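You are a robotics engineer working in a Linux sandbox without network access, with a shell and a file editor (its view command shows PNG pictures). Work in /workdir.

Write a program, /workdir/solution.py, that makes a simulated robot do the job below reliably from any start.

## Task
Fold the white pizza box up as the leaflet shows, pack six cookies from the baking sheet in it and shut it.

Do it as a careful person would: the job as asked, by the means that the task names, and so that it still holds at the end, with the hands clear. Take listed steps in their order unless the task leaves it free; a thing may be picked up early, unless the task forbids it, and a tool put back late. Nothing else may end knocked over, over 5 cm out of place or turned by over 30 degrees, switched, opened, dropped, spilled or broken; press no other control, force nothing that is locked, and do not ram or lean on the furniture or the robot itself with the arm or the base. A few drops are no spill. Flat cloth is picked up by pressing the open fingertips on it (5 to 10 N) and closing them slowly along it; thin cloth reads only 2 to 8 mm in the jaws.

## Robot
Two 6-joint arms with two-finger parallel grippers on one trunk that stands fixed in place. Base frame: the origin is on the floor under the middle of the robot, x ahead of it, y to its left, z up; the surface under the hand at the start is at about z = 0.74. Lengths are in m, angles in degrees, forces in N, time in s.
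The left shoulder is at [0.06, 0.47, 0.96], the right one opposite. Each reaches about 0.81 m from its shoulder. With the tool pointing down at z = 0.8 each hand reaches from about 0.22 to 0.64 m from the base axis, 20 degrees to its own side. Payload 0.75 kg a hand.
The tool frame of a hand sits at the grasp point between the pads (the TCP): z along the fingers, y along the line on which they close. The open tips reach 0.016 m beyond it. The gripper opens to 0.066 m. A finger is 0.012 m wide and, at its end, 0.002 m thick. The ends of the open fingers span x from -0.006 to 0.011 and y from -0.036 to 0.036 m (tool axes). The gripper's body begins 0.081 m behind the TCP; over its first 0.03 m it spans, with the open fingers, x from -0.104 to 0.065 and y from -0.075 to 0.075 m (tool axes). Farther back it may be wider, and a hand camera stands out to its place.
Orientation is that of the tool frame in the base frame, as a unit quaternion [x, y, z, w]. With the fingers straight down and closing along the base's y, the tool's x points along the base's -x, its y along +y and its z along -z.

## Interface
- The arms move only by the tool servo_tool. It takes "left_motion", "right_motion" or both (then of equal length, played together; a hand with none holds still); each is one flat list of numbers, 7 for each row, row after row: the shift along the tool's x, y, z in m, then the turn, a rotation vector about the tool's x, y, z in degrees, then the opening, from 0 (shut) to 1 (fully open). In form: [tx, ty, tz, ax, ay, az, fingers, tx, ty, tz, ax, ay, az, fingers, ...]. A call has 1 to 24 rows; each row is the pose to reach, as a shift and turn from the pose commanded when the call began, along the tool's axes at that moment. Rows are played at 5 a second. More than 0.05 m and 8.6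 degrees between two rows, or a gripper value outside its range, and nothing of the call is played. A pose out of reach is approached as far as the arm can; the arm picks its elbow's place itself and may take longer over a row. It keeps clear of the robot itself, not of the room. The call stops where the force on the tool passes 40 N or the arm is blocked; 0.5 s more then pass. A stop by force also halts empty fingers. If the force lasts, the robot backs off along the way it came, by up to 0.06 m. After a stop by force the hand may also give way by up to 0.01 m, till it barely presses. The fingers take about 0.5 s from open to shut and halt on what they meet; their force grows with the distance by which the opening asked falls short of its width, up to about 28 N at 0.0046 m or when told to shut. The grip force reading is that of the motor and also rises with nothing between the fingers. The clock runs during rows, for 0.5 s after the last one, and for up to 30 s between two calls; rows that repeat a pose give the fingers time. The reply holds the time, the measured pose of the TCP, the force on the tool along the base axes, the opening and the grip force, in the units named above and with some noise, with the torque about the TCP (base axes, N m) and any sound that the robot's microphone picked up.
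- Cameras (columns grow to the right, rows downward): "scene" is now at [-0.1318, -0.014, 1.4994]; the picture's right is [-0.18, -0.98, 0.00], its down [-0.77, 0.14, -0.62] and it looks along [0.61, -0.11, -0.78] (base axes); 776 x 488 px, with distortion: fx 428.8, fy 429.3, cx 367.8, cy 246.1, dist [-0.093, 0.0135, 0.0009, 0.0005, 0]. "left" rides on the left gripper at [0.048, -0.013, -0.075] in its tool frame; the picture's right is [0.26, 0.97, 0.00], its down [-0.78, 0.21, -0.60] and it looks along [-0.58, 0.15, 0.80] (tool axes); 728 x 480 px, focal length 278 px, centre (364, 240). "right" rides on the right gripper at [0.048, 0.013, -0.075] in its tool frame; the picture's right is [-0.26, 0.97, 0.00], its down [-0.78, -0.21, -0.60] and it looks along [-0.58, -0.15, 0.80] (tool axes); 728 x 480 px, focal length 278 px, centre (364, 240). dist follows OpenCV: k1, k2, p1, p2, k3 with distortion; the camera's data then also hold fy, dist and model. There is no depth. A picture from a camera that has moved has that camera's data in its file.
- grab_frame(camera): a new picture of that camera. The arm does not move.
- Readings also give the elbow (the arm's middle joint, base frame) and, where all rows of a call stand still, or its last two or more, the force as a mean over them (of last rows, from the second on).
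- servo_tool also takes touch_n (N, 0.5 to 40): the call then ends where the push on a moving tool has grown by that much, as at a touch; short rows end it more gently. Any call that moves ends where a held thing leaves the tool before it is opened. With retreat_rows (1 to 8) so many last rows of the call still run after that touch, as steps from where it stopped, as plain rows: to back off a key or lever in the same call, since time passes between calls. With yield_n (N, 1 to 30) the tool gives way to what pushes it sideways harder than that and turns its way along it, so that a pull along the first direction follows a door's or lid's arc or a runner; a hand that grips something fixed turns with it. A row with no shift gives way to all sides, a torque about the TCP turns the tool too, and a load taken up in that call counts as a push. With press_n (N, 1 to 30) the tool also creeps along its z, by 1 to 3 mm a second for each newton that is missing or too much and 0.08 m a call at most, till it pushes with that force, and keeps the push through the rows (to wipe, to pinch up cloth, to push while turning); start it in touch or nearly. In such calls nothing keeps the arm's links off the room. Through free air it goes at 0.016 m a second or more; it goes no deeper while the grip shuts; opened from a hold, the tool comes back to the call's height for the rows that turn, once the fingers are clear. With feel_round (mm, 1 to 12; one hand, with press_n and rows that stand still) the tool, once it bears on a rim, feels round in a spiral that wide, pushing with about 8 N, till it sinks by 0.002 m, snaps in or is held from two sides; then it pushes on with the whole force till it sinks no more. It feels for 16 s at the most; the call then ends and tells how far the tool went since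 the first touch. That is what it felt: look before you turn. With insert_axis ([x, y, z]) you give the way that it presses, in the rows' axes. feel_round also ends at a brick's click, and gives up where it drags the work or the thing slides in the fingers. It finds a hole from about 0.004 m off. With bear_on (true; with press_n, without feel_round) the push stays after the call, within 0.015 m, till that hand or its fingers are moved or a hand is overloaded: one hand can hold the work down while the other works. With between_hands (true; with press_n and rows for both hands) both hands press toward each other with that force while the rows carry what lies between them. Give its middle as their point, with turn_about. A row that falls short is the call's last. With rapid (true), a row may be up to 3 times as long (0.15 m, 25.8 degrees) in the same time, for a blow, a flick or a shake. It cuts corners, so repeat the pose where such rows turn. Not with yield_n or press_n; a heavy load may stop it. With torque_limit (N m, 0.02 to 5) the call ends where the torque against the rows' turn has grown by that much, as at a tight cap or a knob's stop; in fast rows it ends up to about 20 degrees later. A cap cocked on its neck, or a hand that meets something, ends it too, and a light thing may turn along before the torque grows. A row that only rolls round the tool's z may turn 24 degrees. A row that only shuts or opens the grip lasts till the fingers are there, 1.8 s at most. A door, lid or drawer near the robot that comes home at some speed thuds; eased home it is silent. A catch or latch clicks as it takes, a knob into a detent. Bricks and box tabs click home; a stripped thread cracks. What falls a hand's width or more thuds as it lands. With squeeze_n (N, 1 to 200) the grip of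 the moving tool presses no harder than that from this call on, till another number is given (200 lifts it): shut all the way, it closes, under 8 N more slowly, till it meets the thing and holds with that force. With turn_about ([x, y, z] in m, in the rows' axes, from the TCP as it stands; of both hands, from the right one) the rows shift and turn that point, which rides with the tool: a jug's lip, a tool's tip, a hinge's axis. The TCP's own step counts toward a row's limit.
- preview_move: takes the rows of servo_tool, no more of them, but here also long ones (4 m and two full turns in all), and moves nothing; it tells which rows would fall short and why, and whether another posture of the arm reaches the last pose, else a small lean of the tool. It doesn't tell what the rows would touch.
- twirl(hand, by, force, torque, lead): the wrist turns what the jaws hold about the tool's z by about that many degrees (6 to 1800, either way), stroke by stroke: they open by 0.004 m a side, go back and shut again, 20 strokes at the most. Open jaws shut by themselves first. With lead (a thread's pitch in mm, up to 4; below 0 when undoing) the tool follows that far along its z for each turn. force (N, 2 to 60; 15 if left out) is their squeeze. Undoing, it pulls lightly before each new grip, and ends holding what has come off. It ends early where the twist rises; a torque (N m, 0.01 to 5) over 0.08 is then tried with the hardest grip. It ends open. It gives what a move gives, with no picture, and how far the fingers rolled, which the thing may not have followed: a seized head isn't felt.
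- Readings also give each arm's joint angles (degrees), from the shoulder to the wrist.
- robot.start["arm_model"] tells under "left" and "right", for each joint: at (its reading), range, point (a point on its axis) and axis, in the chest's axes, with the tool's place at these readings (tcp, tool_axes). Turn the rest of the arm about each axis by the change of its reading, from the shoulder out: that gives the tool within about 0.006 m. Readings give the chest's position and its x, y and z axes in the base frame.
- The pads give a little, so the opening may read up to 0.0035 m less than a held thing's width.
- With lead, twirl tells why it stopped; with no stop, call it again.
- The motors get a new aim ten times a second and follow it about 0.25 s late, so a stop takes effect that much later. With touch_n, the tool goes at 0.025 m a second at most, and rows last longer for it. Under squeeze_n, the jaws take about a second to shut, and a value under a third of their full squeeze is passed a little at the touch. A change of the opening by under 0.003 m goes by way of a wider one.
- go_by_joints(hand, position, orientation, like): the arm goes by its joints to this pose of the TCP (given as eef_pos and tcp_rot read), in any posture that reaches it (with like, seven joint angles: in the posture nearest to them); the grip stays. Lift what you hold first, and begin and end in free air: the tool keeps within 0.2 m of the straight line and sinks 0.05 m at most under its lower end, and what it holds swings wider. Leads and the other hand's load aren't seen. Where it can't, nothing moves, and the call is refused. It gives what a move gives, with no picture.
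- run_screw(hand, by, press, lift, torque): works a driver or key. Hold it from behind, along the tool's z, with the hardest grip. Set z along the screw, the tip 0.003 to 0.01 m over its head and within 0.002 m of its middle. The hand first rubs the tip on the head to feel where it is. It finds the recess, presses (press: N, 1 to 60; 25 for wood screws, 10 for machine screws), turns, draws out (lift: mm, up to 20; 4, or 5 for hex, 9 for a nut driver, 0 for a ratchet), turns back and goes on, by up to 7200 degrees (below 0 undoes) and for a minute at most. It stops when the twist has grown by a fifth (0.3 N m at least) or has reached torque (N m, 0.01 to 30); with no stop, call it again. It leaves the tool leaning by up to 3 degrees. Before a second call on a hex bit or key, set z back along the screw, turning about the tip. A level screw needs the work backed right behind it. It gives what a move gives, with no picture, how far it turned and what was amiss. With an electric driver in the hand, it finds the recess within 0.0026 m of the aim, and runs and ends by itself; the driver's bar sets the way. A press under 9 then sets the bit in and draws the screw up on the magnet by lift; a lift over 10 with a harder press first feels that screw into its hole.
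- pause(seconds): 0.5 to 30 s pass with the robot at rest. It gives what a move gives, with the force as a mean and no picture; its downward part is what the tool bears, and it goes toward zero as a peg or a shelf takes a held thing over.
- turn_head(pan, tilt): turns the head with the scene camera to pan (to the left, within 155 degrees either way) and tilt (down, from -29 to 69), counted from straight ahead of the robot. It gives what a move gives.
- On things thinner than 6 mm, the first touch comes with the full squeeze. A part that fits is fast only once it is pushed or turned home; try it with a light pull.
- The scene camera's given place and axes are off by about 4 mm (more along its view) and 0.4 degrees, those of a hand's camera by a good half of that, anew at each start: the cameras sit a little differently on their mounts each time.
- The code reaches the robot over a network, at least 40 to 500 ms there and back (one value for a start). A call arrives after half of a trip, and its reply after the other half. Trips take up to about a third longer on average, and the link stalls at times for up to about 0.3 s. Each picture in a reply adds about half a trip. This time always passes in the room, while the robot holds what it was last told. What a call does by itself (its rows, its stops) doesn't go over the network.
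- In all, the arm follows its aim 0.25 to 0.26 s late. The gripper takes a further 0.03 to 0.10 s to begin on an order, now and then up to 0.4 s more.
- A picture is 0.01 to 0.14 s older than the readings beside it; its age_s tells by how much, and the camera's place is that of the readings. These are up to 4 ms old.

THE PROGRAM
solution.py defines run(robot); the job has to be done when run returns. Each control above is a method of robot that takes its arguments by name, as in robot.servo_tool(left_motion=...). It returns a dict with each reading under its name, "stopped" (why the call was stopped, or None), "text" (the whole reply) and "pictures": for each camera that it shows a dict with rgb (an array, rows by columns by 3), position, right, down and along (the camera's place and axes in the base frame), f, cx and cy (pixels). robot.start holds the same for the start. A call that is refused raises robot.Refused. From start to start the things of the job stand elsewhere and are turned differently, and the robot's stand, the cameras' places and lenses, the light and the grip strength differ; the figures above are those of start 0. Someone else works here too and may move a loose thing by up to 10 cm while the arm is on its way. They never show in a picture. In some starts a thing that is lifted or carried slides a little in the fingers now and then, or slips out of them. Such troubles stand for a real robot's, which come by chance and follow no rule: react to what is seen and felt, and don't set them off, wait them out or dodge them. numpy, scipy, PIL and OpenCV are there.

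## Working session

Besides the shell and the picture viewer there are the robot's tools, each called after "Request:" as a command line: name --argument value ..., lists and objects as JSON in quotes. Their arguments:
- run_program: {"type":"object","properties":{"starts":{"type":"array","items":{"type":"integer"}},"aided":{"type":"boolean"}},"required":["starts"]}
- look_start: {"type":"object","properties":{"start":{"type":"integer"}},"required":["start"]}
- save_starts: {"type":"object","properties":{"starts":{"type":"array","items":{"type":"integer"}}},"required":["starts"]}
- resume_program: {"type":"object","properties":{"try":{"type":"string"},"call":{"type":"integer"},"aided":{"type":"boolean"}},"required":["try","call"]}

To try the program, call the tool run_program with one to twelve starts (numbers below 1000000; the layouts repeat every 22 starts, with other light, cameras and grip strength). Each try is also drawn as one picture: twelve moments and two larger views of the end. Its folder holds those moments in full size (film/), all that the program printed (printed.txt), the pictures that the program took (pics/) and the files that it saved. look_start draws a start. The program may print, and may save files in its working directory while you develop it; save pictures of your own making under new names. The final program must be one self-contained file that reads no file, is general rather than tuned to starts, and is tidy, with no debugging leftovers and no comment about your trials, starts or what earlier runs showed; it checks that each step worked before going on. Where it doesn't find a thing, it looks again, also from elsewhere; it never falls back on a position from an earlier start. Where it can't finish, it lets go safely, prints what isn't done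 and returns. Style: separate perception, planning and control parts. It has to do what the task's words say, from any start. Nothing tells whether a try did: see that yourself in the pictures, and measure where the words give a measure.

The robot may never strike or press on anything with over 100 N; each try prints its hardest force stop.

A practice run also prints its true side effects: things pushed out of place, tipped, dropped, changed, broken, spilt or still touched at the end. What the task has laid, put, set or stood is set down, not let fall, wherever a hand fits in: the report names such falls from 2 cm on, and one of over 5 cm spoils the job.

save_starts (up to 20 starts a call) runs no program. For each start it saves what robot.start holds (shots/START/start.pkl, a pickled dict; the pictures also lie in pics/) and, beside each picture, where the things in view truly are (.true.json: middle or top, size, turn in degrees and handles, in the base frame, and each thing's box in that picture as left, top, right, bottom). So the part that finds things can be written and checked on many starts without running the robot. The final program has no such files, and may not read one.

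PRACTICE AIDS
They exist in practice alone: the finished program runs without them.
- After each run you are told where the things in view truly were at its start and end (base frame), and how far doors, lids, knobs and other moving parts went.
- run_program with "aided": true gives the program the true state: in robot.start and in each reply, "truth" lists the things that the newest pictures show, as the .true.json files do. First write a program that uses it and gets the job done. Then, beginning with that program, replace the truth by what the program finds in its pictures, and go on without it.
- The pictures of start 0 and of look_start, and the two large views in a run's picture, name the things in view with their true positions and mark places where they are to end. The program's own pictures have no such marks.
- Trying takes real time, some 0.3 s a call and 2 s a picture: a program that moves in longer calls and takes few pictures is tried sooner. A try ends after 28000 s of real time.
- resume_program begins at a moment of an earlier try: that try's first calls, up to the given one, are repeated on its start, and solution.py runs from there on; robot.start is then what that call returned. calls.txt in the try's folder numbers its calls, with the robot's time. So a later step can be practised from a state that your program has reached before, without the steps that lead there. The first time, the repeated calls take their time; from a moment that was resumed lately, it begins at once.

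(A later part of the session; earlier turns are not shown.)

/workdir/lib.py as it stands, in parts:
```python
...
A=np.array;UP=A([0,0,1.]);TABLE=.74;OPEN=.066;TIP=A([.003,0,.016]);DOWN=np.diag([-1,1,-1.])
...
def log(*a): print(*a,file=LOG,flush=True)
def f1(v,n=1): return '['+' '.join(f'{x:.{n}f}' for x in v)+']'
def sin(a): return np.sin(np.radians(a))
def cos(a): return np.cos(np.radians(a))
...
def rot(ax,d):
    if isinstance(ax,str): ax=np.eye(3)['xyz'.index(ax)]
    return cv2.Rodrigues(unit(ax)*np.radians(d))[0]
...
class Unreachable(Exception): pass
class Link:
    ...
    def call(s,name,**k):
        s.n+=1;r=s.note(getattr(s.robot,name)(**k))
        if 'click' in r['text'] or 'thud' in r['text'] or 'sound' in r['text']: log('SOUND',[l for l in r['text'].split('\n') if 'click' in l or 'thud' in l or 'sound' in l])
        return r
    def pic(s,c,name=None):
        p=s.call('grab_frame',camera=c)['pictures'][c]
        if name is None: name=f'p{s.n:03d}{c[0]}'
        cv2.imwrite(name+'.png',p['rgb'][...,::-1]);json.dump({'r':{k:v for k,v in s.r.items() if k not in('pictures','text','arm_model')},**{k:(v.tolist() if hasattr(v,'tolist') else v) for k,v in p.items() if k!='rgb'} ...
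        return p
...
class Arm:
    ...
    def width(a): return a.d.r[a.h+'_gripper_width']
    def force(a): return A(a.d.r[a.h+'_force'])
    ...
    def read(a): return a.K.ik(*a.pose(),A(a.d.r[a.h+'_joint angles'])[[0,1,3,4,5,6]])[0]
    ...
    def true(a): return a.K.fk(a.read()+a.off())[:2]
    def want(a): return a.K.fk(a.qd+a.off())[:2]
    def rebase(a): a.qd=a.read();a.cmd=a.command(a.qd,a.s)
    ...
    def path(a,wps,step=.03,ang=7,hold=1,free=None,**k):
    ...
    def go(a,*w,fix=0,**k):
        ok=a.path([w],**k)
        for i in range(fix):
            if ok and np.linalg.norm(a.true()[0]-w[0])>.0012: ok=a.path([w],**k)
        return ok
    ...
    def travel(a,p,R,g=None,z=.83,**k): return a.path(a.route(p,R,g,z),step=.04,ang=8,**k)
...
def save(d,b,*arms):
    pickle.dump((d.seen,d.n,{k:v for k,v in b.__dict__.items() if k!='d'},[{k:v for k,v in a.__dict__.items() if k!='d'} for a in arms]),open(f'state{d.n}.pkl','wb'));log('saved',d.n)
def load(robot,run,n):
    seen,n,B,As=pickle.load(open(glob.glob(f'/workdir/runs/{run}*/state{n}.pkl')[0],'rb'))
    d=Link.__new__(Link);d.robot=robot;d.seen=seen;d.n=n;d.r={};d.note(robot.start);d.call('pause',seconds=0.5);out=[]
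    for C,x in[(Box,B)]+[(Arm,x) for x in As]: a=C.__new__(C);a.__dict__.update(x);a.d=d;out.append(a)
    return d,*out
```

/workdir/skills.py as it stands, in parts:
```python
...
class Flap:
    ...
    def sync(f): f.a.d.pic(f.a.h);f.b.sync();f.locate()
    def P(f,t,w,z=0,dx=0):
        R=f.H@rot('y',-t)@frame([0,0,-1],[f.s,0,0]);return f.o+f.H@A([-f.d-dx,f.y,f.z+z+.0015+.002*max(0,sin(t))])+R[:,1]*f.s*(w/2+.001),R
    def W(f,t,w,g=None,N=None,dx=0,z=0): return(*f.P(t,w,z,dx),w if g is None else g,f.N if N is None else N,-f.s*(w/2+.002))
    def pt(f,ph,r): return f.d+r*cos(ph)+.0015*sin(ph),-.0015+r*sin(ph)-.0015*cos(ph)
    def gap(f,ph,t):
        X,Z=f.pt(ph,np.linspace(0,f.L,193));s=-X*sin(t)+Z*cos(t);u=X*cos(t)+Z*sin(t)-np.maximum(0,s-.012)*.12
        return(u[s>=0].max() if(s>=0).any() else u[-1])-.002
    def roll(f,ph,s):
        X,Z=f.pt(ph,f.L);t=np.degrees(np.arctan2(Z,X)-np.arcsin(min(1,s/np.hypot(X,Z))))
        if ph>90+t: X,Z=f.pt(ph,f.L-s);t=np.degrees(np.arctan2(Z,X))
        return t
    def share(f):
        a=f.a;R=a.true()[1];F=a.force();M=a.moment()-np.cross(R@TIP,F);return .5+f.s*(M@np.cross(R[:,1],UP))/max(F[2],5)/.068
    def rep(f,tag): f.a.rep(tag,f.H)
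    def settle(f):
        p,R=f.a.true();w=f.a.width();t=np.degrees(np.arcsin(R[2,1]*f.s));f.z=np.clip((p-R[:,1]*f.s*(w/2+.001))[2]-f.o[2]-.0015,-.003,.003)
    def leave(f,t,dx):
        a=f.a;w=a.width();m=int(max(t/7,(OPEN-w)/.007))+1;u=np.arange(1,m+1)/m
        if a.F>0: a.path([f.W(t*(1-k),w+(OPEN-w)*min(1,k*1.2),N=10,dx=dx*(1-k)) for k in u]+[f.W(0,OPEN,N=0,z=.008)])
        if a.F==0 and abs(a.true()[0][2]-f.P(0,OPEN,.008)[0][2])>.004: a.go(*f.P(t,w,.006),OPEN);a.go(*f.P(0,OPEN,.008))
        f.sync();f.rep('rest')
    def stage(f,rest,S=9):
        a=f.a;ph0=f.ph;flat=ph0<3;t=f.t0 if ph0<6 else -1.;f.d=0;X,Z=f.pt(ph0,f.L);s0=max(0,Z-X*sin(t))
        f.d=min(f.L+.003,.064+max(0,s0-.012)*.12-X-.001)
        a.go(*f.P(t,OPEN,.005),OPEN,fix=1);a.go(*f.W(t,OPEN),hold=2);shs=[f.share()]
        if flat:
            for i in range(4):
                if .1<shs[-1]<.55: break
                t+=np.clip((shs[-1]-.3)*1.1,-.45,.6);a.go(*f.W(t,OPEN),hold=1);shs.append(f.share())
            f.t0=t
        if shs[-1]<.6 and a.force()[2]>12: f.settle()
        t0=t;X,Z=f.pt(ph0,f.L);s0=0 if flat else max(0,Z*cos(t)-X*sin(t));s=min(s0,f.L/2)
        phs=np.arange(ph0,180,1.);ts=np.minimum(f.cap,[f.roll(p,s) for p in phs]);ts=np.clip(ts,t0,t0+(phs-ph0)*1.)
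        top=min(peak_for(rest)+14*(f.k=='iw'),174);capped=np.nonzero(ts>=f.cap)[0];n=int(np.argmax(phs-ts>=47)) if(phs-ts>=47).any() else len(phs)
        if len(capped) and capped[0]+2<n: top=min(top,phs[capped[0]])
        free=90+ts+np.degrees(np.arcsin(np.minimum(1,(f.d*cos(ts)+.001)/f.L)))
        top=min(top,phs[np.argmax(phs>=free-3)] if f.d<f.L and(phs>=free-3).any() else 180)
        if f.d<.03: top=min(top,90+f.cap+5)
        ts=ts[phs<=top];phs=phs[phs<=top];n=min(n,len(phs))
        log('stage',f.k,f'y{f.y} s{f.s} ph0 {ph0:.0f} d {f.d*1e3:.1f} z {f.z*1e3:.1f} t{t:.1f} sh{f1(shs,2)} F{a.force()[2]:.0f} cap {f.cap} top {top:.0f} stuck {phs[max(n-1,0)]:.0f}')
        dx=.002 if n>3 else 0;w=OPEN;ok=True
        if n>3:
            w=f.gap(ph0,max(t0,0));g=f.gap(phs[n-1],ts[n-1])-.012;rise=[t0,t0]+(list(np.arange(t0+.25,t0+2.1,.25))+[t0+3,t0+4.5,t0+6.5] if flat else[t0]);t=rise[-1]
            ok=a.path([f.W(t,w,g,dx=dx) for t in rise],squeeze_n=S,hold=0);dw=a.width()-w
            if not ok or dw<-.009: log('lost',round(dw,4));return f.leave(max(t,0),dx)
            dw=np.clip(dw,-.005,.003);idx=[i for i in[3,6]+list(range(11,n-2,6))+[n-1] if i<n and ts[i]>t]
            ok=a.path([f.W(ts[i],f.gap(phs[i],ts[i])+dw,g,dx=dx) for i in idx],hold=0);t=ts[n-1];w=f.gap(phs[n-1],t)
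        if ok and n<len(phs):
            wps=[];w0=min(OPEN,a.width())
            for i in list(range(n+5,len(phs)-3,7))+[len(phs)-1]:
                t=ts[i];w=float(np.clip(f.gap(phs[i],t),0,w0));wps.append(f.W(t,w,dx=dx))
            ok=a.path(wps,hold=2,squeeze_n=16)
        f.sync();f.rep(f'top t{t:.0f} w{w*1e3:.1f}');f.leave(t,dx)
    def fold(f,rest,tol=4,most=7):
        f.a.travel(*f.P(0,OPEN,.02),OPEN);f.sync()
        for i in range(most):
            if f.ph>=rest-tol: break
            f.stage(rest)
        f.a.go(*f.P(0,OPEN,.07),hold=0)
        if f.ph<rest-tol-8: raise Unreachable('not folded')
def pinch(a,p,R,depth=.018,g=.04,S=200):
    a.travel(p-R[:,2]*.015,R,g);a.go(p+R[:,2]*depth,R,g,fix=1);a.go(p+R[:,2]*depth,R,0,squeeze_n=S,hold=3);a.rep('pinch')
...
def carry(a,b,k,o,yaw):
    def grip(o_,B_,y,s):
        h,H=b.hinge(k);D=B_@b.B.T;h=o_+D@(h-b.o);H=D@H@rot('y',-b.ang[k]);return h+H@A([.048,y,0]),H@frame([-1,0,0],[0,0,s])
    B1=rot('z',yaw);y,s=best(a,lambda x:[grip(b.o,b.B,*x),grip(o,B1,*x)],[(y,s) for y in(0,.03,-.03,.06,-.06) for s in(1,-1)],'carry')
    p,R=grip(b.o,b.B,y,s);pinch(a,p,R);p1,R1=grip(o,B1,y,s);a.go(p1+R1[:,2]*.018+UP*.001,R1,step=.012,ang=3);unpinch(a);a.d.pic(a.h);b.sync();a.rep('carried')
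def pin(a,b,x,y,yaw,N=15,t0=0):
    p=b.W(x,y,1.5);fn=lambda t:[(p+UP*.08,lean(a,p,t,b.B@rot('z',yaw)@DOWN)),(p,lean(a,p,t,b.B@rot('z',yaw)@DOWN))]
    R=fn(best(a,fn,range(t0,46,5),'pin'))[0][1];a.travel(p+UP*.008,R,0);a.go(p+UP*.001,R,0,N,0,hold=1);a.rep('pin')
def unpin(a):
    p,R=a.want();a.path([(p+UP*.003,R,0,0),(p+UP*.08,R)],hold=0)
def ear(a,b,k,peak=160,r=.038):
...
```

```bash
cd /workdir; python3 - <<'E'
s=open('skills.py').read()
s=s.replace("def stage(f,rest,S=9):","def stage(f,rest,S=14):")
s=s.replace("t+=np.clip((shs[-1]-.3)*1.1,-.45,.6)","t+=np.clip((shs[-1]-.3)*.7,-.3,.4)")
s=s.replace("dx=.002 if n>3 else 0","dx=.003 if n>3 else 0")
s=s.replace("rise=[t0,t0]+(list(np.arange(t0+.25,t0+2.1,.25))+[t0+3,t0+4.5,t0+6.5] if flat else[t0])","rise=[t0]*4+(list(np.arange(t0+.3,t0+2.2,.3))+[t0+3,t0+4.5,t0+6] if flat else[])")
s=s.replace("idx=[i for i in[3,6]+list(range(11,n-2,6))+[n-1] if i<n and ts[i]>t]","idx=[i for i in list(range(2,n-2,3 if ph0<8 else 5))+[n-1] if ts[i]>t+1]")
s=s.replace("""        for i in range(most):
            if f.ph>=rest-tol: break
            f.stage(rest)""","""        bad=0
        for i in range(most):
            if f.ph>=rest-tol or bad>2: break
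            ph=f.ph;f.stage(rest);bad+=f.ph<ph+2""")
open('skills.py','w').write(s)
E
cat > solution.py <<'E'
import sys; sys.path.insert(0,'/workdir')
from skills import *
def run(robot):
    d,b,a,l=load(robot,'031_start4',15)
    Flap(a,b,'ls').fold(88);save(d,b,a,l)
    carry(a,b,'ls',A([.40,b.o[1],b.o[2]]),180)
    Flap(a,b,'rs').fold(88);save(d,b,a,l)
    pin(l,b,30,-128,90)
    ear(a,b,'lbe');ear(a,b,'rbe');unpin(l);save(d,b,a,l)
E
```

```text
(no output)
```

Request:
resume_program --try "031_start4" --call 15 --aided true

```text
start 4: the program crashed; ended at 134 s after 63 calls; force stops 1, the hardest at 40 N; side effects: none; picture: runs/033_start4/film.png
truly, at the start (base frame, m): white pizza box middle [0.381, -0.119, 0.741], turned 179.0 degrees; cookie middle [0.47, 0.293, 0.753], turned -70.0 degrees; white pizza box inside top [0.381, -0.121, 0.743], turned 179.0 degrees; cookie middle [0.306, 0.292, 0.753], turned 90.0 degrees; cookie middle [0.307, 0.212, 0.753], turned 140.0 degrees; cookie middle [0.388, 0.293, 0.753], turned -170.0 degrees; cookie middle [0.471, 0.213, 0.753], turned -20.0 degrees; cookie middle [0.389, 0.213, 0.753], turned -120.0 degrees; stand pillar middle [0.466, 0.402, 0.789], turned -90.0 degrees; stand pillar middle [0.518, 0.402, 0.789], turned -90.0 degrees; baking sheet middle [0.389, 0.253, 0.742], turned -90.0 degrees; wafer roll middle [0.566, 0.402, 0.783], turned -90.0 degrees; pink ice cream ball middle [0.476, 0.49, 0.771], turned -20.0 degrees; wafer roll middle [0.602, 0.402, 0.783], turned -90.0 degrees; purple ice cream ball middle [0.546, 0.49, 0.771], turned 120.0 degrees; white pizza box right front ear middle [0.263, 0.011, 0.741], turned to -0.0 degrees (shut 90.0, open 0.0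)
truly, at the end (base frame, m): white pizza box middle [0.315, -0.14, 0.741], turned -176.0 degrees; cookie middle [0.47, 0.293, 0.753], turned -70.0 degrees; white pizza box inside top [0.315, -0.141, 0.743], turned -176.0 degrees; cookie middle [0.306, 0.292, 0.753], turned 90.0 degrees; cookie middle [0.307, 0.212, 0.753], turned 140.0 degrees; cookie middle [0.388, 0.293, 0.753], turned -170.0 degrees; cookie middle [0.471, 0.213, 0.753], turned -20.0 degrees; cookie middle [0.389, 0.213, 0.753], turned -120.0 degrees; white pizza box left side middle [0.418, -0.133, 0.765], turned to 74.2 degrees (shut 90.0, open 0.0); white pizza box left front ear middle [0.409, -0.006, 0.765], turned to 0.1 degrees (shut 90.0, open 0.0); white pizza box left back ear middle [0.426, -0.258, 0.765], turned to 0.1 degrees (shut 90.0, open 0.0); white pizza box front wall middle [0.307, -0.014, 0.742], turned to 0.2 degrees (shut 90.0, open 0.0); white pizza box back wall middle [0.323, -0.265, 0.742], turned to 0.0 degrees (shut 90.0, open 0.0); white pizza box wall top middle [0.305, 0.013, 0.742], turned to -0.1 degrees (shut 90.0, open 0.0); white pizza box inner wall middle [0.303, 0.04, 0.742], turned to -0.0 degrees (shut 90.0, open 0.0); white pizza box right side middle [0.195, -0.148, 0.742], turned to 0.3 degrees (shut 90.0, open 0.0)
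truly, parts that move: white pizza box right front ear turns from 90 (shut) to 0 (open) degrees: -0 at the start, -0 to -0 on the way, -0 at the end; white pizza box right lid wing turns from 90 (shut) to 0 (open) degrees: 0 at the start, 0 to 0 on the way, 0 at the end; white pizza box lid turns from 90 (shut) to 0 (open) degrees: 0 at the start, 0 to 0 on the way, 0 at the end; white pizza box lid flap turns from 90 (shut) to 0 (open) degrees: 0 at the start, 0 to 0 on the way, 0 at the end; white pizza box right back ear turns from 90 (shut) to 0 (open) degrees: 0 at the start, 0 to 0 on the way, 0 at the end; white pizza box back wall turns from 90 (shut) to 0 (open) degrees: -0 at the start, -0 to 0.1 on the way, 0 at the end; white pizza box left side turns from 90 (shut) to 0 (open) degrees: 0 at the start, 0 to 140.1 on the way, 74.2 at the end; white pizza box left front ear turns from 90 (shut) to 0 (open) degrees: -0 at the start, -7.5 to 0.1 on the way, 0.1 at the end
Traceback (most recent call last):
  File "solution.py", line 5, in run
    Flap(a,b,'ls').fold(88);save(d,b,a,l)
    ~~~~~~~~~~~~~~~~~~~^^^^
  File "/workdir/skills.py", line 90, in fold
    if f.ph<rest-tol-8: raise Unreachable('not folded')
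                        ^^^^^^^^^^^^^^^^^^^^^^^^^^^^^^^
lib.Unreachable: not folded
```

```bash
cd /workdir; for f in runs/033*/log.txt; do echo $f; cat $f | cut -c1-190; done
```

```text
runs/033_start4/log.txt
stage ls y0 s-1 ph0 0 d 14.9 z -0.7 t-2.5 sh[-0.07 0.79 0.43] F27 cap 42 top 58 stuck 58
26 top t42 w54.7 r e [-1.9 -0.1 -5.8] [0.0 0.3 0.1] F [1 2 18] w 40.1 0 box[383 -119 741] 179
28 rest r e [-1.0 -1.4 -2.1] [-0.2 -0.2 0.1] F [0 0 -3] w 65.9 0 box[383 -119 741] 179
stage ls y0 s-1 ph0 0 d 14.9 z -0.8 t-2.5 sh[0.35] F25 cap 42 top 58 stuck 58
34 top t42 w54.7 r e [-2.7 0.6 -5.7] [0.1 0.6 -0.4] F [6 5 14] w 40.4 0 box[385 -119 741] 178
36 rest r e [0.1 0.6 3.4] [0.1 -0.1 -0.4] F [-1 -0 -3] w 65.9 0 box[383 -120 741] 178
stage ls y0 s-1 ph0 0 d 14.9 z -0.7 t-2.8 sh[-0.10 0.27] F20 cap 42 top 57 stuck 57
43 top t42 w54.9 r e [-0.5 -0.4 -5.1] [-0.2 0.2 -0.3] F [6 4 16] w 40.3 0 box[383 -120 741] 178 ls=11
45 rest r e [0.1 -1.0 -0.1] [0.1 -0.1 -0.2] F [1 1 -3] w 66.2 0 box[381 -122 741] 179 ls=11
stage ls y0 s-1 ph0 11 d 15.5 z -0.9 t-1.0 sh[0.12] F25 cap 42 top 67 stuck 67
50 top t42 w52.7 r e [3.2 -1.9 -3.1] [0.2 0.4 -0.5] F [6 5 15] w 43.9 6 box[371 -124 741] 179 ls=51
52 rest r e [2.7 -1.7 -0.0] [-0.1 0.1 -0.1] F [0 1 -4] w 65.9 0 box[361 -130 741] 180 ls=22
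stage ls y0 s-1 ph0 22 d 18.3 z -0.5 t-1.0 sh[0.06] F24 cap 42 top 82 stuck 82
58 top t42 w47.9 r e [2.9 -3.0 -3.3] [-0.3 0.6 -0.6] F [6 4 15] w 38.3 11 box[349 -132 741] -180 ls=70
60 rest r e [-1.3 -1.3 2.0] [-0.0 0.5 0.1] F [0 -0 -2] w 66.1 0 box[337 -137 741] -178 ls=33
stage ls y0 s-1 ph0 33 d 23.4 z -0.5 t-1.0 sh[0.07] F26 cap 42 top 137 stuck 68
STOP stopped in row 6 (right hand): the force on the tool passed its limit at 40 N (the readings are from after the stop); the commanded pose is now the me
67 top t42 w14.6 r e [10.0 -0.3 5.2] [-0.2 3.2 -0.7] F [2 1 2] w 32.4 1 box[336 -137 741] -178 ls=103
70 rest r e [-1.2 -0.8 2.5] [0.1 -0.2 -0.1] F [-5 -3 2] w 66.1 0 box[318 -139 741] -176 ls=52
stage ls y0 s-1 ph0 52 d 34.7 z -0.5 t-1.0 sh[0.01] F23 cap 42 top 160 stuck 52
75 top t33 w13.1 r e [6.0 -1.7 2.1] [-0.1 -0.3 0.1] F [4 1 22] w 14.9 9 box[319 -139 741] -176 ls=140 lfe=-8 lbe=-8
77 rest r e [-0.5 -1.4 -1.5] [0.2 0.4 -0.1] F [0 1 -3] w 65.9 0 box[315 -140 741] -176 ls=74
```

```bash
cd /workdir; cat > solution.py <<'E'
import sys; sys.path.insert(0,'/workdir')
from skills import *
def attempt(f,S,dx,rows,g=.03):
    a=f.a;f.z=0;f.d=min(.063-f.L,.018);t=f.t0
    a.go(*f.P(t,OPEN,.005),OPEN,fix=1);a.go(*f.W(t,OPEN),hold=2);shs=[f.share()]
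    for i in range(4):
        if .2<shs[-1]<.6: break
        t+=np.clip((shs[-1]-.4)*.7,-.3,.4);a.go(*f.W(t,OPEN),hold=1);shs.append(f.share())
    f.t0=t;log(f'{f.k} S{S} b{dx*1e3:.0f} t{t:.1f} sh{shs[-1]:.2f}')
    phs=np.arange(0,80.);tt=[f.roll(p,0) for p in phs];ww=[f.gap(p,x) for p,x in zip(phs,tt)];o=f.o;H=f.H
    for i,ts in enumerate([[t,t]]+[list(np.arange(t+.25,t+2.1,.25))]+rows):
        ok=a.path([f.W(x,np.interp(x,tt,ww),g,dx=dx) for x in ts],squeeze_n=S,hold=0);x=ts[-1]
        if i>0: f.sync();mv=(H.T@(f.o-o))[0]*1e3;f.o,f.H=o,H
        e=f.H.T@(a.true()[0]-a.last[0])*1e3;F=f.H.T@a.force()
        if i: log(f" t{x:.0f} w{a.width()*1e3:.1f}/{np.interp(x,tt,ww)*1e3:.1f} g{a.d.r['right_grip_force']:.0f} e{e[0]:.1f},{e[2]:.1f} F{F[0]:.0f},{F[2]:.0f} ph{f.ph:.1f}/{np.interp(x,tt,phs):.1f} mv{mv:.0f}")
        if not ok or(i>2 and f.ph<3): break
    f.leave(x,dx);a.go(*f.P(0,OPEN,.07),hold=0)
def run(robot):
    d,b,a,l=load(robot,'031_start4',15)
    R=lambda n,m:[list(np.arange(i,i+n,m)+m) for i in range(0,40,n)]
    for k,v in[('ls',(9,.002,R(4,1))),('lf',(9,.002,R(10,1))),('llw',(9,.002,R(20,2)))]:
        f=Flap(a,b,k);a.travel(*f.P(0,OPEN,.02),OPEN);f.sync();attempt(f,*v)
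E
```

```text
(no output)
```

Request:
resume_program --try "031_start4" --call 15 --aided true

```text
start 4: the program crashed; ended at 111 s after 55 calls; force stops 0; side effects: cookie box lid is still touched; picture: runs/034_start4/film.png
truly, at the start (base frame, m): white pizza box middle [0.381, -0.119, 0.741], turned 179.0 degrees; cookie middle [0.47, 0.293, 0.753], turned -70.0 degrees; white pizza box inside top [0.381, -0.121, 0.743], turned 179.0 degrees; cookie middle [0.306, 0.292, 0.753], turned 90.0 degrees; cookie middle [0.307, 0.212, 0.753], turned 140.0 degrees; cookie middle [0.388, 0.293, 0.753], turned -170.0 degrees; cookie middle [0.471, 0.213, 0.753], turned -20.0 degrees; cookie middle [0.389, 0.213, 0.753], turned -120.0 degrees; stand pillar middle [0.466, 0.402, 0.789], turned -90.0 degrees; stand pillar middle [0.518, 0.402, 0.789], turned -90.0 degrees; baking sheet middle [0.389, 0.253, 0.742], turned -90.0 degrees; wafer roll middle [0.566, 0.402, 0.783], turned -90.0 degrees; pink ice cream ball middle [0.476, 0.49, 0.771], turned -20.0 degrees; wafer roll middle [0.602, 0.402, 0.783], turned -90.0 degrees; purple ice cream ball middle [0.546, 0.49, 0.771], turned 120.0 degrees; white pizza box right front ear middle [0.263, 0.011, 0.741], turned to -0.0 degrees (shut 90.0, open 0.0)
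truly, at the end (base frame, m): white pizza box middle [0.381, -0.124, 0.742], turned 179.0 degrees; cookie middle [0.47, 0.293, 0.753], turned -70.0 degrees; white pizza box inside top [0.381, -0.126, 0.743], turned 179.0 degrees; cookie middle [0.306, 0.292, 0.753], turned 90.0 degrees; cookie middle [0.307, 0.212, 0.753], turned 140.0 degrees; cookie middle [0.388, 0.293, 0.753], turned -170.0 degrees; cookie middle [0.471, 0.213, 0.753], turned -20.0 degrees; cookie middle [0.389, 0.213, 0.753], turned -120.0 degrees; white pizza box left lid wing middle [0.485, -0.376, 0.742], turned to 1.2 degrees (shut 90.0, open 0.0); white pizza box lid middle [0.374, -0.37, 0.741], turned to 0.0 degrees (shut 90.0, open 0.0); white pizza box left back ear middle [0.498, -0.252, 0.742], turned to 0.3 degrees (shut 90.0, open 0.0); white pizza box lid flap middle [0.371, -0.486, 0.746], turned to 12.7 degrees (shut 90.0, open 0.0); white pizza box back wall middle [0.377, -0.25, 0.742], turned to -0.1 degrees (shut 90.0, open 0.0); white pizza box right lid wing middle [0.263, -0.37, 0.742], turned to 0.3 degrees (shut 90.0, open 0.0); white pizza box right back ear middle [0.257, -0.246, 0.742], turned to 0.0 degrees (shut 90.0, open 0.0); white pizza box left side middle [0.501, -0.127, 0.742], turned to 0.2 degrees (shut 90.0, open 0.0)
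truly, parts that move: white pizza box right front ear turns from 90 (shut) to 0 (open) degrees: -0 at the start, -0 to -0 on the way, -0 at the end; white pizza box right lid wing turns from 90 (shut) to 0 (open) degrees: 0 at the start, 0 to 0.3 on the way, 0.3 at the end; white pizza box lid turns from 90 (shut) to 0 (open) degrees: 0 at the start, -0.1 to 0.1 on the way, 0 at the end; white pizza box lid flap turns from 90 (shut) to 0 (open) degrees: 0 at the start, 0 to 34.3 on the way, 12.7 at the end; white pizza box right back ear turns from 90 (shut) to 0 (open) degrees: 0 at the start, 0 to 0 on the way, 0 at the end; white pizza box back wall turns from 90 (shut) to 0 (open) degrees: -0 at the start, -0.1 to 0.1 on the way, -0.1 at the end; white pizza box left side turns from 90 (shut) to 0 (open) degrees: 0 at the start, 0 to 8.7 on the way, 0.2 at the end; white pizza box left front ear turns from 90 (shut) to 0 (open) degrees: -0 at the start, -0 to -0 on the way, 0 at the end
Traceback (most recent call last):
  File "solution.py", line 22, in run
    f=Flap(a,b,k);a.travel(*f.P(0,OPEN,.02),OPEN);f.sync();attempt(f,*v)
                                                           ~~~~~~~^^^^^^
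  File "solution.py", line 17, in attempt
    f.leave(x,dx);a.go(*f.P(0,OPEN,.07),hold=0)
    ~~~~~~~^^^^^^
  File "/workdir/skills.py", line 48, in leave
    if a.F>0: a.path([f.W(t*(1-k),w+(OPEN-w)*min(1,k*1.2),N=10,dx=dx*(1-k)) for k in u]+[f.W(0,OPEN,N=0,z=.008)])
              ~~~~~~^^^^^^^^^^^^^^^^^^^^^^^^^^^^^^^^^^^^^^^^^^^^^^^^^^^^^^^^^^^^^^^^^^^^^^^^^^^^^^^^^^^^^^^^^^^^^
  File "/workdir/lib.py", line 111, in path
    log('SHORT',[l for l in r['text'].split('\n') if 'short' in l][0][:200]);a.cmd=a.pose();a.qd=a.read();a.F=0;raise Unreachable('short')
                                                                                                                ^^^^^^^^^^^^^^^^^^^^^^^^^^
lib.Unreachable: short
```

```bash
cd /workdir; for f in runs/034*/log.txt; do echo $f; cat $f | cut -c1-190; done
```

```text
runs/034_start4/log.txt
ls S9 b2 t-2.6 sh0.51
 t-1 w61.7/61.0 g7 e1.9,-0.5 F6,23 ph2.9/2.8 mv1
 t4 w61.6/60.8 g7 e1.6,-0.7 F3,25 ph8.7/8.8 mv1
 t8 w44.5/60.5 g2 e-5.4,-2.0 F-7,26 ph0.1/14.0 mv2
30 rest r e [1.6 -0.2 0.3] [0.2 -0.2 0.3] F [1 1 -4] w 64.3 0 box[380 -119 741] 179
lf S9 b2 t-2.6 sh0.75
 t-1 w58.0/56.9 g8 e6.1,-1.2 F3,25 ph2.9/3.3 mv1
 t10 w57.2/56.1 g8 e5.6,-1.2 F3,22 ph19.6/18.6 mv1
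 t20 w55.2/54.6 g8 e5.0,-1.4 F3,20 ph34.3/32.8 mv1
 t30 w29.9/52.4 g0 e0.5,-7.0 F0,6 ph12.7/46.7 mv6
 t40 w29.6/49.7 g0 e2.0,-7.7 F2,3 ph12.7/60.2 mv5
53 rest r e [1.0 -3.1 -1.6] [-0.2 -0.0 -0.3] F [1 2 -3] w 66.0 0 box[380 -122 742] 179 lf=13
llw S9 b2 t-1.5 sh-0.15
 t1 w54.2/56.0 g8 e-0.4,-2.2 F4,21 ph2.2/5.0 mv-0
 t20 w30.7/53.7 g0 e-8.3,-6.4 F-6,23 ph1.2/33.0 mv2
 t40 w29.4/48.8 g0 e-8.2,-9.2 F3,7 ph1.2/60.7 mv1
SHORT right hand out of reach, approached as far as the arm can: row 2 (row 2: the arm can't take that pose from this posture; short by 0.003 m and 2.0 degrees)
```

```bash
cd /workdir; cat > solution.py <<'E'
import sys; sys.path.insert(0,'/workdir')
from skills import *
def attempt(f,S,dx,lo,g=.05):
    a=f.a;f.z=0;f.d=min(.063-f.L,.018);t=f.t0
    a.go(*f.P(t,OPEN,.005),OPEN,fix=1);a.go(*f.W(t,OPEN),hold=2);shs=[f.share()]
    for i in range(4):
        if .2<shs[-1]<.6: break
        t+=np.clip((shs[-1]-.4)*.7,-.3,.4);a.go(*f.W(t,OPEN),hold=1);shs.append(f.share())
    f.t0=t;out=f'{f.k} S{S} b{dx*1e3:.0f} t{t:.1f}{lo:+.1f} sh{shs[-1]:.2f}:'
    phs=np.arange(0,80.);tt=[f.roll(p,0) for p in phs];ww=[f.gap(p,x) for p,x in zip(phs,tt)];o=f.o;H=f.H;t+=lo
    for i,ts in enumerate([[t,t,t]]+[list(np.arange(t+.25,0,.25))+[1,2,3,4]]+[[x] for x in(5,6,7,8,9,10)]):
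        ok=a.path([f.W(x,np.interp(x,tt,ww),g,dx=dx) for x in ts],squeeze_n=S,hold=0);x=ts[-1]
        if i>0:
            f.sync();f.o,f.H=o,H;tr=np.degrees(np.arcsin(a.true()[1][2,1]*f.s));out+=f" {f.ph:.1f}({f.ph-np.interp(tr,tt,phs):+.1f},{a.width()*1e3:.1f})"
        if not ok or(i>0 and f.ph<3): break
    log(out);w1=a.width()
    if ok: a.path([f.W(2,w1,g,dx=0,N=12),f.W(1,w1,g,N=0,z=.001),f.W(1,OPEN,N=0,z=.008)])
    else: a.go(*f.P(0,OPEN,.01),OPEN)
    f.sync()
def run(robot):
    d,b,a,l=load(robot,'031_start4',15)
    f=Flap(a,b,'ls');a.travel(*f.P(0,OPEN,.02),OPEN);f.sync()
    for v in[(9,.002,0),(5,.002,0),(18,.002,0),(9,.002,.6),(9,.002,1.2),(9,.007,0),(9,.002,-.8),(6,.006,-.5)]:
        attempt(f,*v)
        if f.ph>1.5: log('set',f.ph)
E
```

```text
(no output)
```

Request:
resume_program --try "031_start4" --call 15 --aided true

```text
start 4: the program ran to its end; ended at 188 s after 161 calls; force stops 0; side effects: none; picture: runs/035_start4/film.png
truly, at the start (base frame, m): white pizza box middle [0.381, -0.119, 0.741], turned 179.0 degrees; cookie middle [0.47, 0.293, 0.753], turned -70.0 degrees; white pizza box inside top [0.381, -0.121, 0.743], turned 179.0 degrees; cookie middle [0.306, 0.292, 0.753], turned 90.0 degrees; cookie middle [0.307, 0.212, 0.753], turned 140.0 degrees; cookie middle [0.388, 0.293, 0.753], turned -170.0 degrees; cookie middle [0.471, 0.213, 0.753], turned -20.0 degrees; cookie middle [0.389, 0.213, 0.753], turned -120.0 degrees; stand pillar middle [0.466, 0.402, 0.789], turned -90.0 degrees; stand pillar middle [0.518, 0.402, 0.789], turned -90.0 degrees; baking sheet middle [0.389, 0.253, 0.742], turned -90.0 degrees; wafer roll middle [0.566, 0.402, 0.783], turned -90.0 degrees; pink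 ice cream ball middle [0.476, 0.49, 0.771], turned -20.0 degrees; wafer roll middle [0.602, 0.402, 0.783], turned -90.0 degrees; purple ice cream ball middle [0.546, 0.49, 0.771], turned 120.0 degrees; white pizza box right front ear middle [0.263, 0.011, 0.741], turned to -0.0 degrees (shut 90.0, open 0.0)
truly, at the end (base frame, m): white pizza box middle [0.375, -0.119, 0.741], turned 179.0 degrees; cookie middle [0.47, 0.293, 0.753], turned -70.0 degrees; white pizza box inside top [0.375, -0.121, 0.743], turned 179.0 degrees; cookie middle [0.306, 0.292, 0.753], turned 90.0 degrees; cookie middle [0.307, 0.212, 0.753], turned 140.0 degrees; cookie middle [0.388, 0.293, 0.753], turned -170.0 degrees; cookie middle [0.471, 0.213, 0.753], turned -20.0 degrees; cookie middle [0.389, 0.213, 0.753], turned -120.0 degrees; white pizza box left side middle [0.495, -0.121, 0.746], turned to 11.6 degrees (shut 90.0, open 0.0); white pizza box left front ear middle [0.497, 0.006, 0.746], turned to -0.0 degrees (shut 90.0, open 0.0); white pizza box left back ear middle [0.493, -0.246, 0.746], turned to 0.1 degrees (shut 90.0, open 0.0); white pizza box front wall middle [0.377, 0.006, 0.742], turned to 0.0 degrees (shut 90.0, open 0.0); box leaflet middle [0.66, -0.076, 0.873], turned -92.0 degrees; white pizza box back wall middle [0.373, -0.245, 0.742], turned to 0.0 degrees (shut 90.0, open 0.0); white pizza box wall top middle [0.378, 0.034, 0.742], turned to -0.0 degrees (shut 90.0, open 0.0); white pizza box inner wall middle [0.378, 0.061, 0.742], turned to -0.0 degrees (shut 90.0, open 0.0)
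truly, parts that move: white pizza box right front ear turns from 90 (shut) to 0 (open) degrees: -0 at the start, -0 to -0 on the way, -0 at the end; white pizza box right lid wing turns from 90 (shut) to 0 (open) degrees: 0 at the start, 0 to 0 on the way, 0 at the end; white pizza box lid turns from 90 (shut) to 0 (open) degrees: 0 at the start, 0 to 0 on the way, 0 at the end; white pizza box lid flap turns from 90 (shut) to 0 (open) degrees: 0 at the start, 0 to 0 on the way, 0 at the end; white pizza box right back ear turns from 90 (shut) to 0 (open) degrees: 0 at the start, 0 to 0 on the way, 0 at the end; white pizza box back wall turns from 90 (shut) to 0 (open) degrees: -0 at the start, -0 to 0.1 on the way, 0 at the end; white pizza box left side turns from 90 (shut) to 0 (open) degrees: 0 at the start, 0 to 26.9 on the way, 11.6 at the end; white pizza box left front ear turns from 90 (shut) to 0 (open) degrees: -0 at the start, -0 to -0 on the way, -0 at the end
```

```bash
cd /workdir; for f in runs/035*/log.txt; do echo $f; cat $f | cut -c1-190; done
```

```text
runs/035_start4/log.txt
ls S9 b2 t-2.5+0.0 sh0.41: 8.3(-0.5,61.3) 9.9(-0.3,61.4) 11.1(-0.6,61.0) 12.0(-0.6,61.0) 0.1(-13.4,50.3)
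ls S5 b2 t-2.2+0.0 sh0.21: 8.0(-0.4,62.0) 0.4(-8.9,51.9)
ls S18 b2 t-2.2+0.0 sh0.55: 8.5(+0.0,61.2) 10.5(+0.0,61.1) 11.8(+0.0,61.1) 12.9(-0.0,61.1) 14.3(-0.0,60.9) 15.4(-0.2,60.8) 16.7(-0.1,60.7)
set 2.4
ls S9 b2 t-2.0+0.6 sh0.36: 10.3(+1.5,61.0) 11.3(+1.4,61.0) 12.9(+1.3,60.6) 14.2(+1.4,60.5) 15.6(+1.3,60.6) 16.6(+1.3,60.7) 17.9(+1.3,60.3)
set 5.2
ls S9 b2 t-2.4+1.2 sh0.49: 12.8(+4.1,61.0) 13.8(+3.9,60.8) 15.4(+3.8,60.9) 16.4(+4.0,60.8) 17.4(+3.9,60.5) 19.0(+3.9,60.4) 20.2(+3.7,60.4)
set 7.1
ls S9 b7 t-2.2+0.0 sh0.43: 15.1(+6.2,59.1) 16.7(+6.1,58.9) 17.7(+6.1,59.1) 19.2(+6.2,59.0) 20.4(+6.0,58.8) 21.8(+6.1,58.7) 22.9(+5.9,58.7)
set 8.7
ls S9 b2 t-2.5-0.8 sh0.41: 17.6(+8.6,60.7) 19.0(+8.8,60.5) 20.3(+8.6,60.5) 21.5(+8.6,60.0) 23.1(+8.5,60.1) 24.3(+8.8,60.1) 25.4(+8.6,59.9)
set 10.3
ls S6 b6 t-2.5-0.5 sh0.52: 19.6(+10.2,60.2) 21.3(+10.3,59.7) 22.0(+10.2,59.7) 23.6(+10.2,59.8) 24.9(+10.1,59.3) 26.0(+10.5,59.6) 26.9(+10.0,59.3)
set 11.6
```

```bash
cd /workdir
python3 - <<'E'
s=open('skills.py').read()
i=s.index("    def leave(f,t,dx):");j=s.index("def pinch(")
s=s[:i]+'''    def track(f,ph0,t0,top):
        X,Z=f.pt(ph0,f.L);s=0 if ph0<2 else max(0,Z*cos(t0)-X*sin(t0));out=[]
        for ph in np.arange(ph0,top,.5):
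            X,Z=f.pt(ph,f.L);t=np.degrees(np.arctan2(Z,X)-np.arcsin(min(1,s/np.hypot(X,Z))))
            if t>f.cap or ph-t>88: break
            out.append((max(t,t0)+1e-4*len(out),f.gap(ph,t),ph))
        return A(out).T
    def seat(f):
        a=f.a;t=f.t0;f.z=0;a.go(*f.P(t,OPEN,.005),OPEN,fix=1);ok=a.go(*f.W(t,OPEN),hold=2);shs=[f.share()]
        for i in range(4):
            if .2<shs[-1]<.65 or not ok: break
            t+=np.clip((shs[-1]-.45)*.7,-.35,.4);ok=a.go(*f.W(t,OPEN),hold=1);shs.append(f.share())
        f.t0=t
        if ok and shs[-1]<.7: f.settle()
        log('seat',f.k,f'y{f.y} s{f.s} cap{f.cap} z{f.z*1e3:.1f} t{t:.1f} sh{f1(shs,2)} F{a.force()[2]:.0f}');return ok
    def stroke(f,ph0):
        a=f.a;flat=ph0<3;t0=f.t0 if flat else f.t0+.8;dx=.002;w=f.gap(ph0,0);S=20 if flat else 9
        if not a.path([f.W(t0,OPEN),f.W(t0,w,max(0,w-.014),dx=dx)],squeeze_n=S,hold=3): return None
        seen=a.width()
        if flat: f.bias=seen-w
        else:
            c=np.arange(3,100.);ph0=c[np.argmin([((f.gap(p,0)+f.bias-seen)/.0015)**2+((p-ph0)/6)**2 for p in c])]
        T,Wd,Ph=f.track(ph0,t0,25 if flat else 140);Wd=Wd+seen-Wd[0];end=T[-1] if flat else f.cap;last=Ph[-1]-T[-1]>52;g=0 if last else Wd[-1]-.012
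        if abs(g-a.g)<.004: g=a.g
        ts=np.r_[t0+.3*np.arange(1,7),np.arange(t0+2.6,end-.5,1.2),end] if flat else np.r_[t0+1,np.arange(t0+3,end-1,3.5),end]
        way=lambda ts,g,dx:[f.W(t,np.interp(t,T,Wd),g,dx=dx) for t in ts]
        ok=a.path(way(ts,g,dx),hold=6 if last else 1);w=a.width();f.a.d.pic(a.h);f.rep(f'from {ph0:.0f} w{seen*1e3:.1f} top {Ph[-1]:.0f} w{Wd[-1]*1e3:.1f}')
        if not ok: return None
        if w<.008 and last: return -1
        held=abs(w-Wd[-1])<.008;back=np.linspace(end,t0+3,int(end/6)+2)[1:]
        if not a.path(way(back,g,0)+[f.W(t0+2,OPEN)],hold=1): return None
        return .6*(Ph[-1]-14) if held else ph0
    def unfold(f,dwell=0):
        a=f.a;p,R=a.true();t=np.degrees(np.arcsin(R[2,1]*f.s));h=p-R[:,2]*-max(0,p[2]-f.o[2])/-R[2,2];a.rebase();a.F=0
        if dwell: a.d.call('pause',seconds=dwell)
        Q=[f.H@rot('y',u)@f.H.T for u in np.linspace(0,t+5,6)[1:]];w=[(h+q@(p-h)+UP*.002,q@R) for q in Q]
        a.path(w+[(*w[-1],.045),(*w[-1],.045)],hold=0)
    def fold(f,rest,dwell=0):
        a=f.a;a.travel(*f.P(0,OPEN,.02),OPEN);f.sync();f.bias=0
        for i in range(3):
            f.d=min(.018,.063-f.L);ph=f.ph if f.seat() else None
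            for j in range(6):
                if ph is None or ph<0 or ph>=rest: break
                ph=f.stroke(ph)
            if ph==-1: f.unfold(dwell)
            p,R=a.want();a.path([(p+UP*.004,R,None,0),(p+UP*.006,R,OPEN),f.P(0,OPEN,.06)],hold=0);f.sync();f.rep('rest')
            if f.ph>rest-8: return
        raise Unreachable('not folded')
'''+s[j:]
s=s.replace("    N=20\n","    N=21\n")
open('skills.py','w').write(s)
E
cat > solution.py <<'E'
import sys; sys.path.insert(0,'/workdir')
from skills import *
def run(robot):
    d,b,a,l=load(robot,'031_start4',15)
    Flap(a,b,'ls').fold(68);save(d,b,a,l)
    carry(a,b,'ls',A([.40,b.o[1],b.o[2]]),180)
    Flap(a,b,'rs').fold(68);save(d,b,a,l)
    pin(l,b,30,-128,90)
    ear(a,b,'lbe');ear(a,b,'rbe');unpin(l);save(d,b,a,l)
E
```

```text
(no output)
```

Request:
resume_program --try "031_start4" --call 15 --aided true

```text
start 4: the program crashed; ended at 226 s after 94 calls; force stops 0; side effects: cookie box left side is still touched; picture: runs/036_start4/film.png
truly, at the start (base frame, m): white pizza box middle [0.381, -0.119, 0.741], turned 179.0 degrees; cookie middle [0.47, 0.293, 0.753], turned -70.0 degrees; white pizza box inside top [0.381, -0.121, 0.743], turned 179.0 degrees; cookie middle [0.306, 0.292, 0.753], turned 90.0 degrees; cookie middle [0.307, 0.212, 0.753], turned 140.0 degrees; cookie middle [0.388, 0.293, 0.753], turned -170.0 degrees; cookie middle [0.471, 0.213, 0.753], turned -20.0 degrees; cookie middle [0.389, 0.213, 0.753], turned -120.0 degrees; stand pillar middle [0.466, 0.402, 0.789], turned -90.0 degrees; stand pillar middle [0.518, 0.402, 0.789], turned -90.0 degrees; baking sheet middle [0.389, 0.253, 0.742], turned -90.0 degrees; wafer roll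 middle [0.566, 0.402, 0.783], turned -90.0 degrees; pink ice cream ball middle [0.476, 0.49, 0.771], turned -20.0 degrees; wafer roll middle [0.602, 0.402, 0.783], turned -90.0 degrees; purple ice cream ball middle [0.546, 0.49, 0.771], turned 120.0 degrees; white pizza box right front ear middle [0.263, 0.011, 0.741], turned to -0.0 degrees (shut 90.0, open 0.0)
truly, at the end (base frame, m): white pizza box middle [0.348, -0.122, 0.741], turned 179.0 degrees; cookie middle [0.47, 0.293, 0.753], turned -70.0 degrees; white pizza box inside top [0.348, -0.124, 0.743], turned 179.0 degrees; cookie middle [0.306, 0.292, 0.753], turned 90.0 degrees; cookie middle [0.307, 0.212, 0.753], turned 140.0 degrees; cookie middle [0.388, 0.293, 0.753], turned -170.0 degrees; cookie middle [0.471, 0.213, 0.753], turned -20.0 degrees; cookie middle [0.389, 0.213, 0.753], turned -120.0 degrees; white pizza box left side middle [0.455, -0.124, 0.763], turned to 62.2 degrees (shut 90.0, open 0.0); white pizza box left back ear middle [0.453, -0.25, 0.763], turned to 0.6 degrees (shut 90.0, open 0.0); white pizza box back wall middle [0.345, -0.248, 0.741], turned to 0.0 degrees (shut 90.0, open 0.0); white pizza box left front ear middle [0.458, 0.003, 0.763], turned to 0.0 degrees (shut 90.0, open 0.0); white pizza box left lid wing middle [0.454, -0.374, 0.742], turned to 0.1 degrees (shut 90.0, open 0.0); box leaflet middle [0.66, -0.076, 0.873], turned -92.0 degrees; white pizza box front wall middle [0.35, 0.003, 0.742], turned to 0.2 degrees (shut 90.0, open 0.0); white pizza box lid middle [0.343, -0.369, 0.742], turned to -0.0 degrees (shut 90.0, open 0.0)
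truly, parts that move: white pizza box right front ear turns from 90 (shut) to 0 (open) degrees: -0 at the start, -0 to -0 on the way, -0 at the end; white pizza box right lid wing turns from 90 (shut) to 0 (open) degrees: 0 at the start, 0 to 0 on the way, 0 at the end; white pizza box lid turns from 90 (shut) to 0 (open) degrees: 0 at the start, -0.1 to 0 on the way, -0 at the end; white pizza box lid flap turns from 90 (shut) to 0 (open) degrees: 0 at the start, 0 to 0 on the way, 0 at the end; white pizza box right back ear turns from 90 (shut) to 0 (open) degrees: 0 at the start, 0 to 0 on the way, 0 at the end; white pizza box back wall turns from 90 (shut) to 0 (open) degrees: -0 at the start, -0 to 0.5 on the way, 0 at the end; white pizza box left side turns from 90 (shut) to 0 (open) degrees: 0 at the start, 0 to 117.7 on the way, 62.2 at the end; white pizza box left front ear turns from 90 (shut) to 0 (open) degrees: -0 at the start, -0 to 0.1 on the way, 0 at the end
Traceback (most recent call last):
  File "solution.py", line 6, in run
    carry(a,b,'ls',A([.40,b.o[1],b.o[2]]),180)
    ~~~~~^^^^^^^^^^^^^^^^^^^^^^^^^^^^^^^^^^^^^
  File "/workdir/skills.py", line 102, in carry
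    p,R=grip(b.o,b.B,y,s);pinch(a,p,R);p1,R1=grip(o,B1,y,s);a.go(p1+R1[:,2]*.018+UP*.001,R1,step=.012,ang=3);unpinch(a);a.d.pic(a.h);b.sync();a.rep('carried')
                                                            ~~~~^^^^^^^^^^^^^^^^^^^^^^^^^^^^^^^^^^^^^^^^^^^^
  File "/workdir/lib.py", line 117, in go
    ok=a.path([w],**k)
  File "/workdir/lib.py", line 100, in path
    raw=a.plan(wps,step,ang);seq=[];p,R=a.cmd
  File "/workdir/lib.py", line 93, in plan
    if e>2e-3: raise Unreachable(f'{a.h} {e:.3f} {f1(qn)} {f1(p1,3)}')
               ^^^^^^^^^^^^^^^^^^^^^^^^^^^^^^^^^^^^^^^^^^^^^^^^^^^^^^^
lib.Unreachable: right 0.002 [28.8 70.1 28.0 13.4 104.8 115.4] [0.510 -0.182 0.769]
```

```bash
cd /workdir; for f in runs/036*/log.txt; do echo $f; cat $f | cut -c1-190; done
```

```text
runs/036_start4/log.txt
seat ls y0 s-1 cap42 z-0.6 t-2.6 sh[0.45] F26
24 from 0 w61.7 top 24 w60.3 r e [-3.2 0.1 -2.3] [-0.4 0.1 0.3] F [-3 -2 26] w 46.6 0 box[383 -119 741] 179 ls=5
28 from 0 w62.0 top 24 w60.6 r e [1.7 -2.1 -2.4] [-0.1 -0.3 -0.0] F [2 -0 20] w 45.8 0 box[373 -121 741] 179 ls=9
32 from 0 w47.5 top 24 w46.1 r e [5.4 -2.2 -0.2] [0.1 -0.7 -0.1] F [8 5 24] w 44.9 15 box[370 -121 741] 179 ls=27
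36 from 6 w48.2 top 62 w41.2 r e [0.8 -2.4 0.1] [-0.6 -0.2 -0.2] F [0 1 26] w 44.6 8 box[366 -122 741] 179 ls=54
40 from 16 w50.2 top 72 w41.2 r e [-2.5 -1.8 0.0] [-0.6 -0.0 0.1] F [-4 -4 26] w 44.2 7 box[363 -122 741] 179 ls=58
44 from 16 w52.3 top 72 w43.3 r e [-4.5 -0.9 -1.1] [-0.3 0.1 -0.1] F [-5 -3 26] w 43.5 8 box[362 -123 741] 180 ls=59
47 rest r e [-1.1 -0.2 -0.0] [0.1 -0.1 0.1] F [2 1 -3] w 65.9 0 box[363 -123 741] -180 ls=23
seat ls y0 s-1 cap42 z-0.7 t-2.3 sh[0.87 0.58] F27
53 from 9 w55.8 top 64 w48.4 r e [0.8 -0.1 -2.0] [-0.1 -0.0 0.4] F [6 4 16] w 42.7 8 box[362 -123 741] -180 ls=78
57 from 26 w42.9 top 84 w31.7 r e [-1.6 -1.8 -5.2] [-0.3 0.4 -0.2] F [2 1 17] w 19.4 1 box[354 -124 741] -180 ls=104
61 from 16 w49.1 top 72 w40.3 r e [-3.2 -1.1 -5.1] [-0.1 0.7 -0.5] F [1 1 18] w 27.5 0 box[353 -124 741] -180 ls=94
65 from 13 w47.9 top 69 w39.6 r e [-4.5 -0.4 -5.2] [-0.4 0.8 -0.4] F [-1 1 18] w 27.1 0 box[352 -124 741] 180 ls=94
69 from 12 w47.4 top 68 w39.3 r e [-5.0 0.7 -5.0] [0.0 0.9 -0.0] F [-2 -0 19] w 26.6 0 box[352 -123 741] 180 ls=95
73 from 7 w51.0 top 62 w43.9 r e [-5.4 1.5 -5.0] [-0.0 0.6 -0.1] F [-1 2 19] w 31.3 0 box[352 -123 741] 180 ls=89
76 rest r e [0.5 0.7 0.4] [0.5 0.0 -0.1] F [1 0 -2] w 66.0 0 box[350 -123 741] 180 ls=55
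seat ls y0 s-1 cap42 z-0.6 t-2.3 sh[0.32] F26
81 from 30 w44.1 top 88 w31.8 r e [-4.7 -0.7 -5.3] [-0.5 0.7 0.2] F [-2 -1 19] w 18.9 0 box[351 -123 741] 180 ls=118
85 from 19 w47.4 top 76 w37.9 r e [-5.7 0.0 -5.5] [-0.3 0.3 0.1] F [0 2 19] w 24.7 0 box[350 -122 741] 179 ls=111
89 from 10 w51.5 top 66 w43.9 r e [-5.6 0.7 -5.4] [-0.3 0.7 0.1] F [-1 1 18] w 31.0 0 box[350 -122 741] 179 ls=103
93 from 8 w48.8 top 64 w41.5 r e [-6.8 1.3 -5.5] [-0.4 0.8 0.2] F [-4 -2 21] w 28.5 0 box[349 -122 741] 179 ls=106
97 from 5 w51.9 top 60 w45.2 r e [-7.4 1.4 -5.3] [-0.2 0.7 0.3] F [-3 0 20] w 31.9 0 box[348 -122 741] 179 ls=102
101 from 3 w51.8 top 58 w45.4 r e [-7.3 2.2 -5.4] [-0.4 0.8 0.4] F [-3 1 19] w 32.0 0 box[349 -122 741] 179 ls=101
104 rest r e [-1.5 2.4 1.8] [-0.0 -0.0 0.4] F [0 0 -4] w 65.8 0 box[348 -122 741] 179 ls=63
saved 104
STRAIN carry 2322 (-0.06, -1)
109 pinch r e [0.3 0.6 2.1] [0.2 0.1 0.1] F [-6 -4 4] w 1.9 28 box[348 -122 741] 179 ls=62
```

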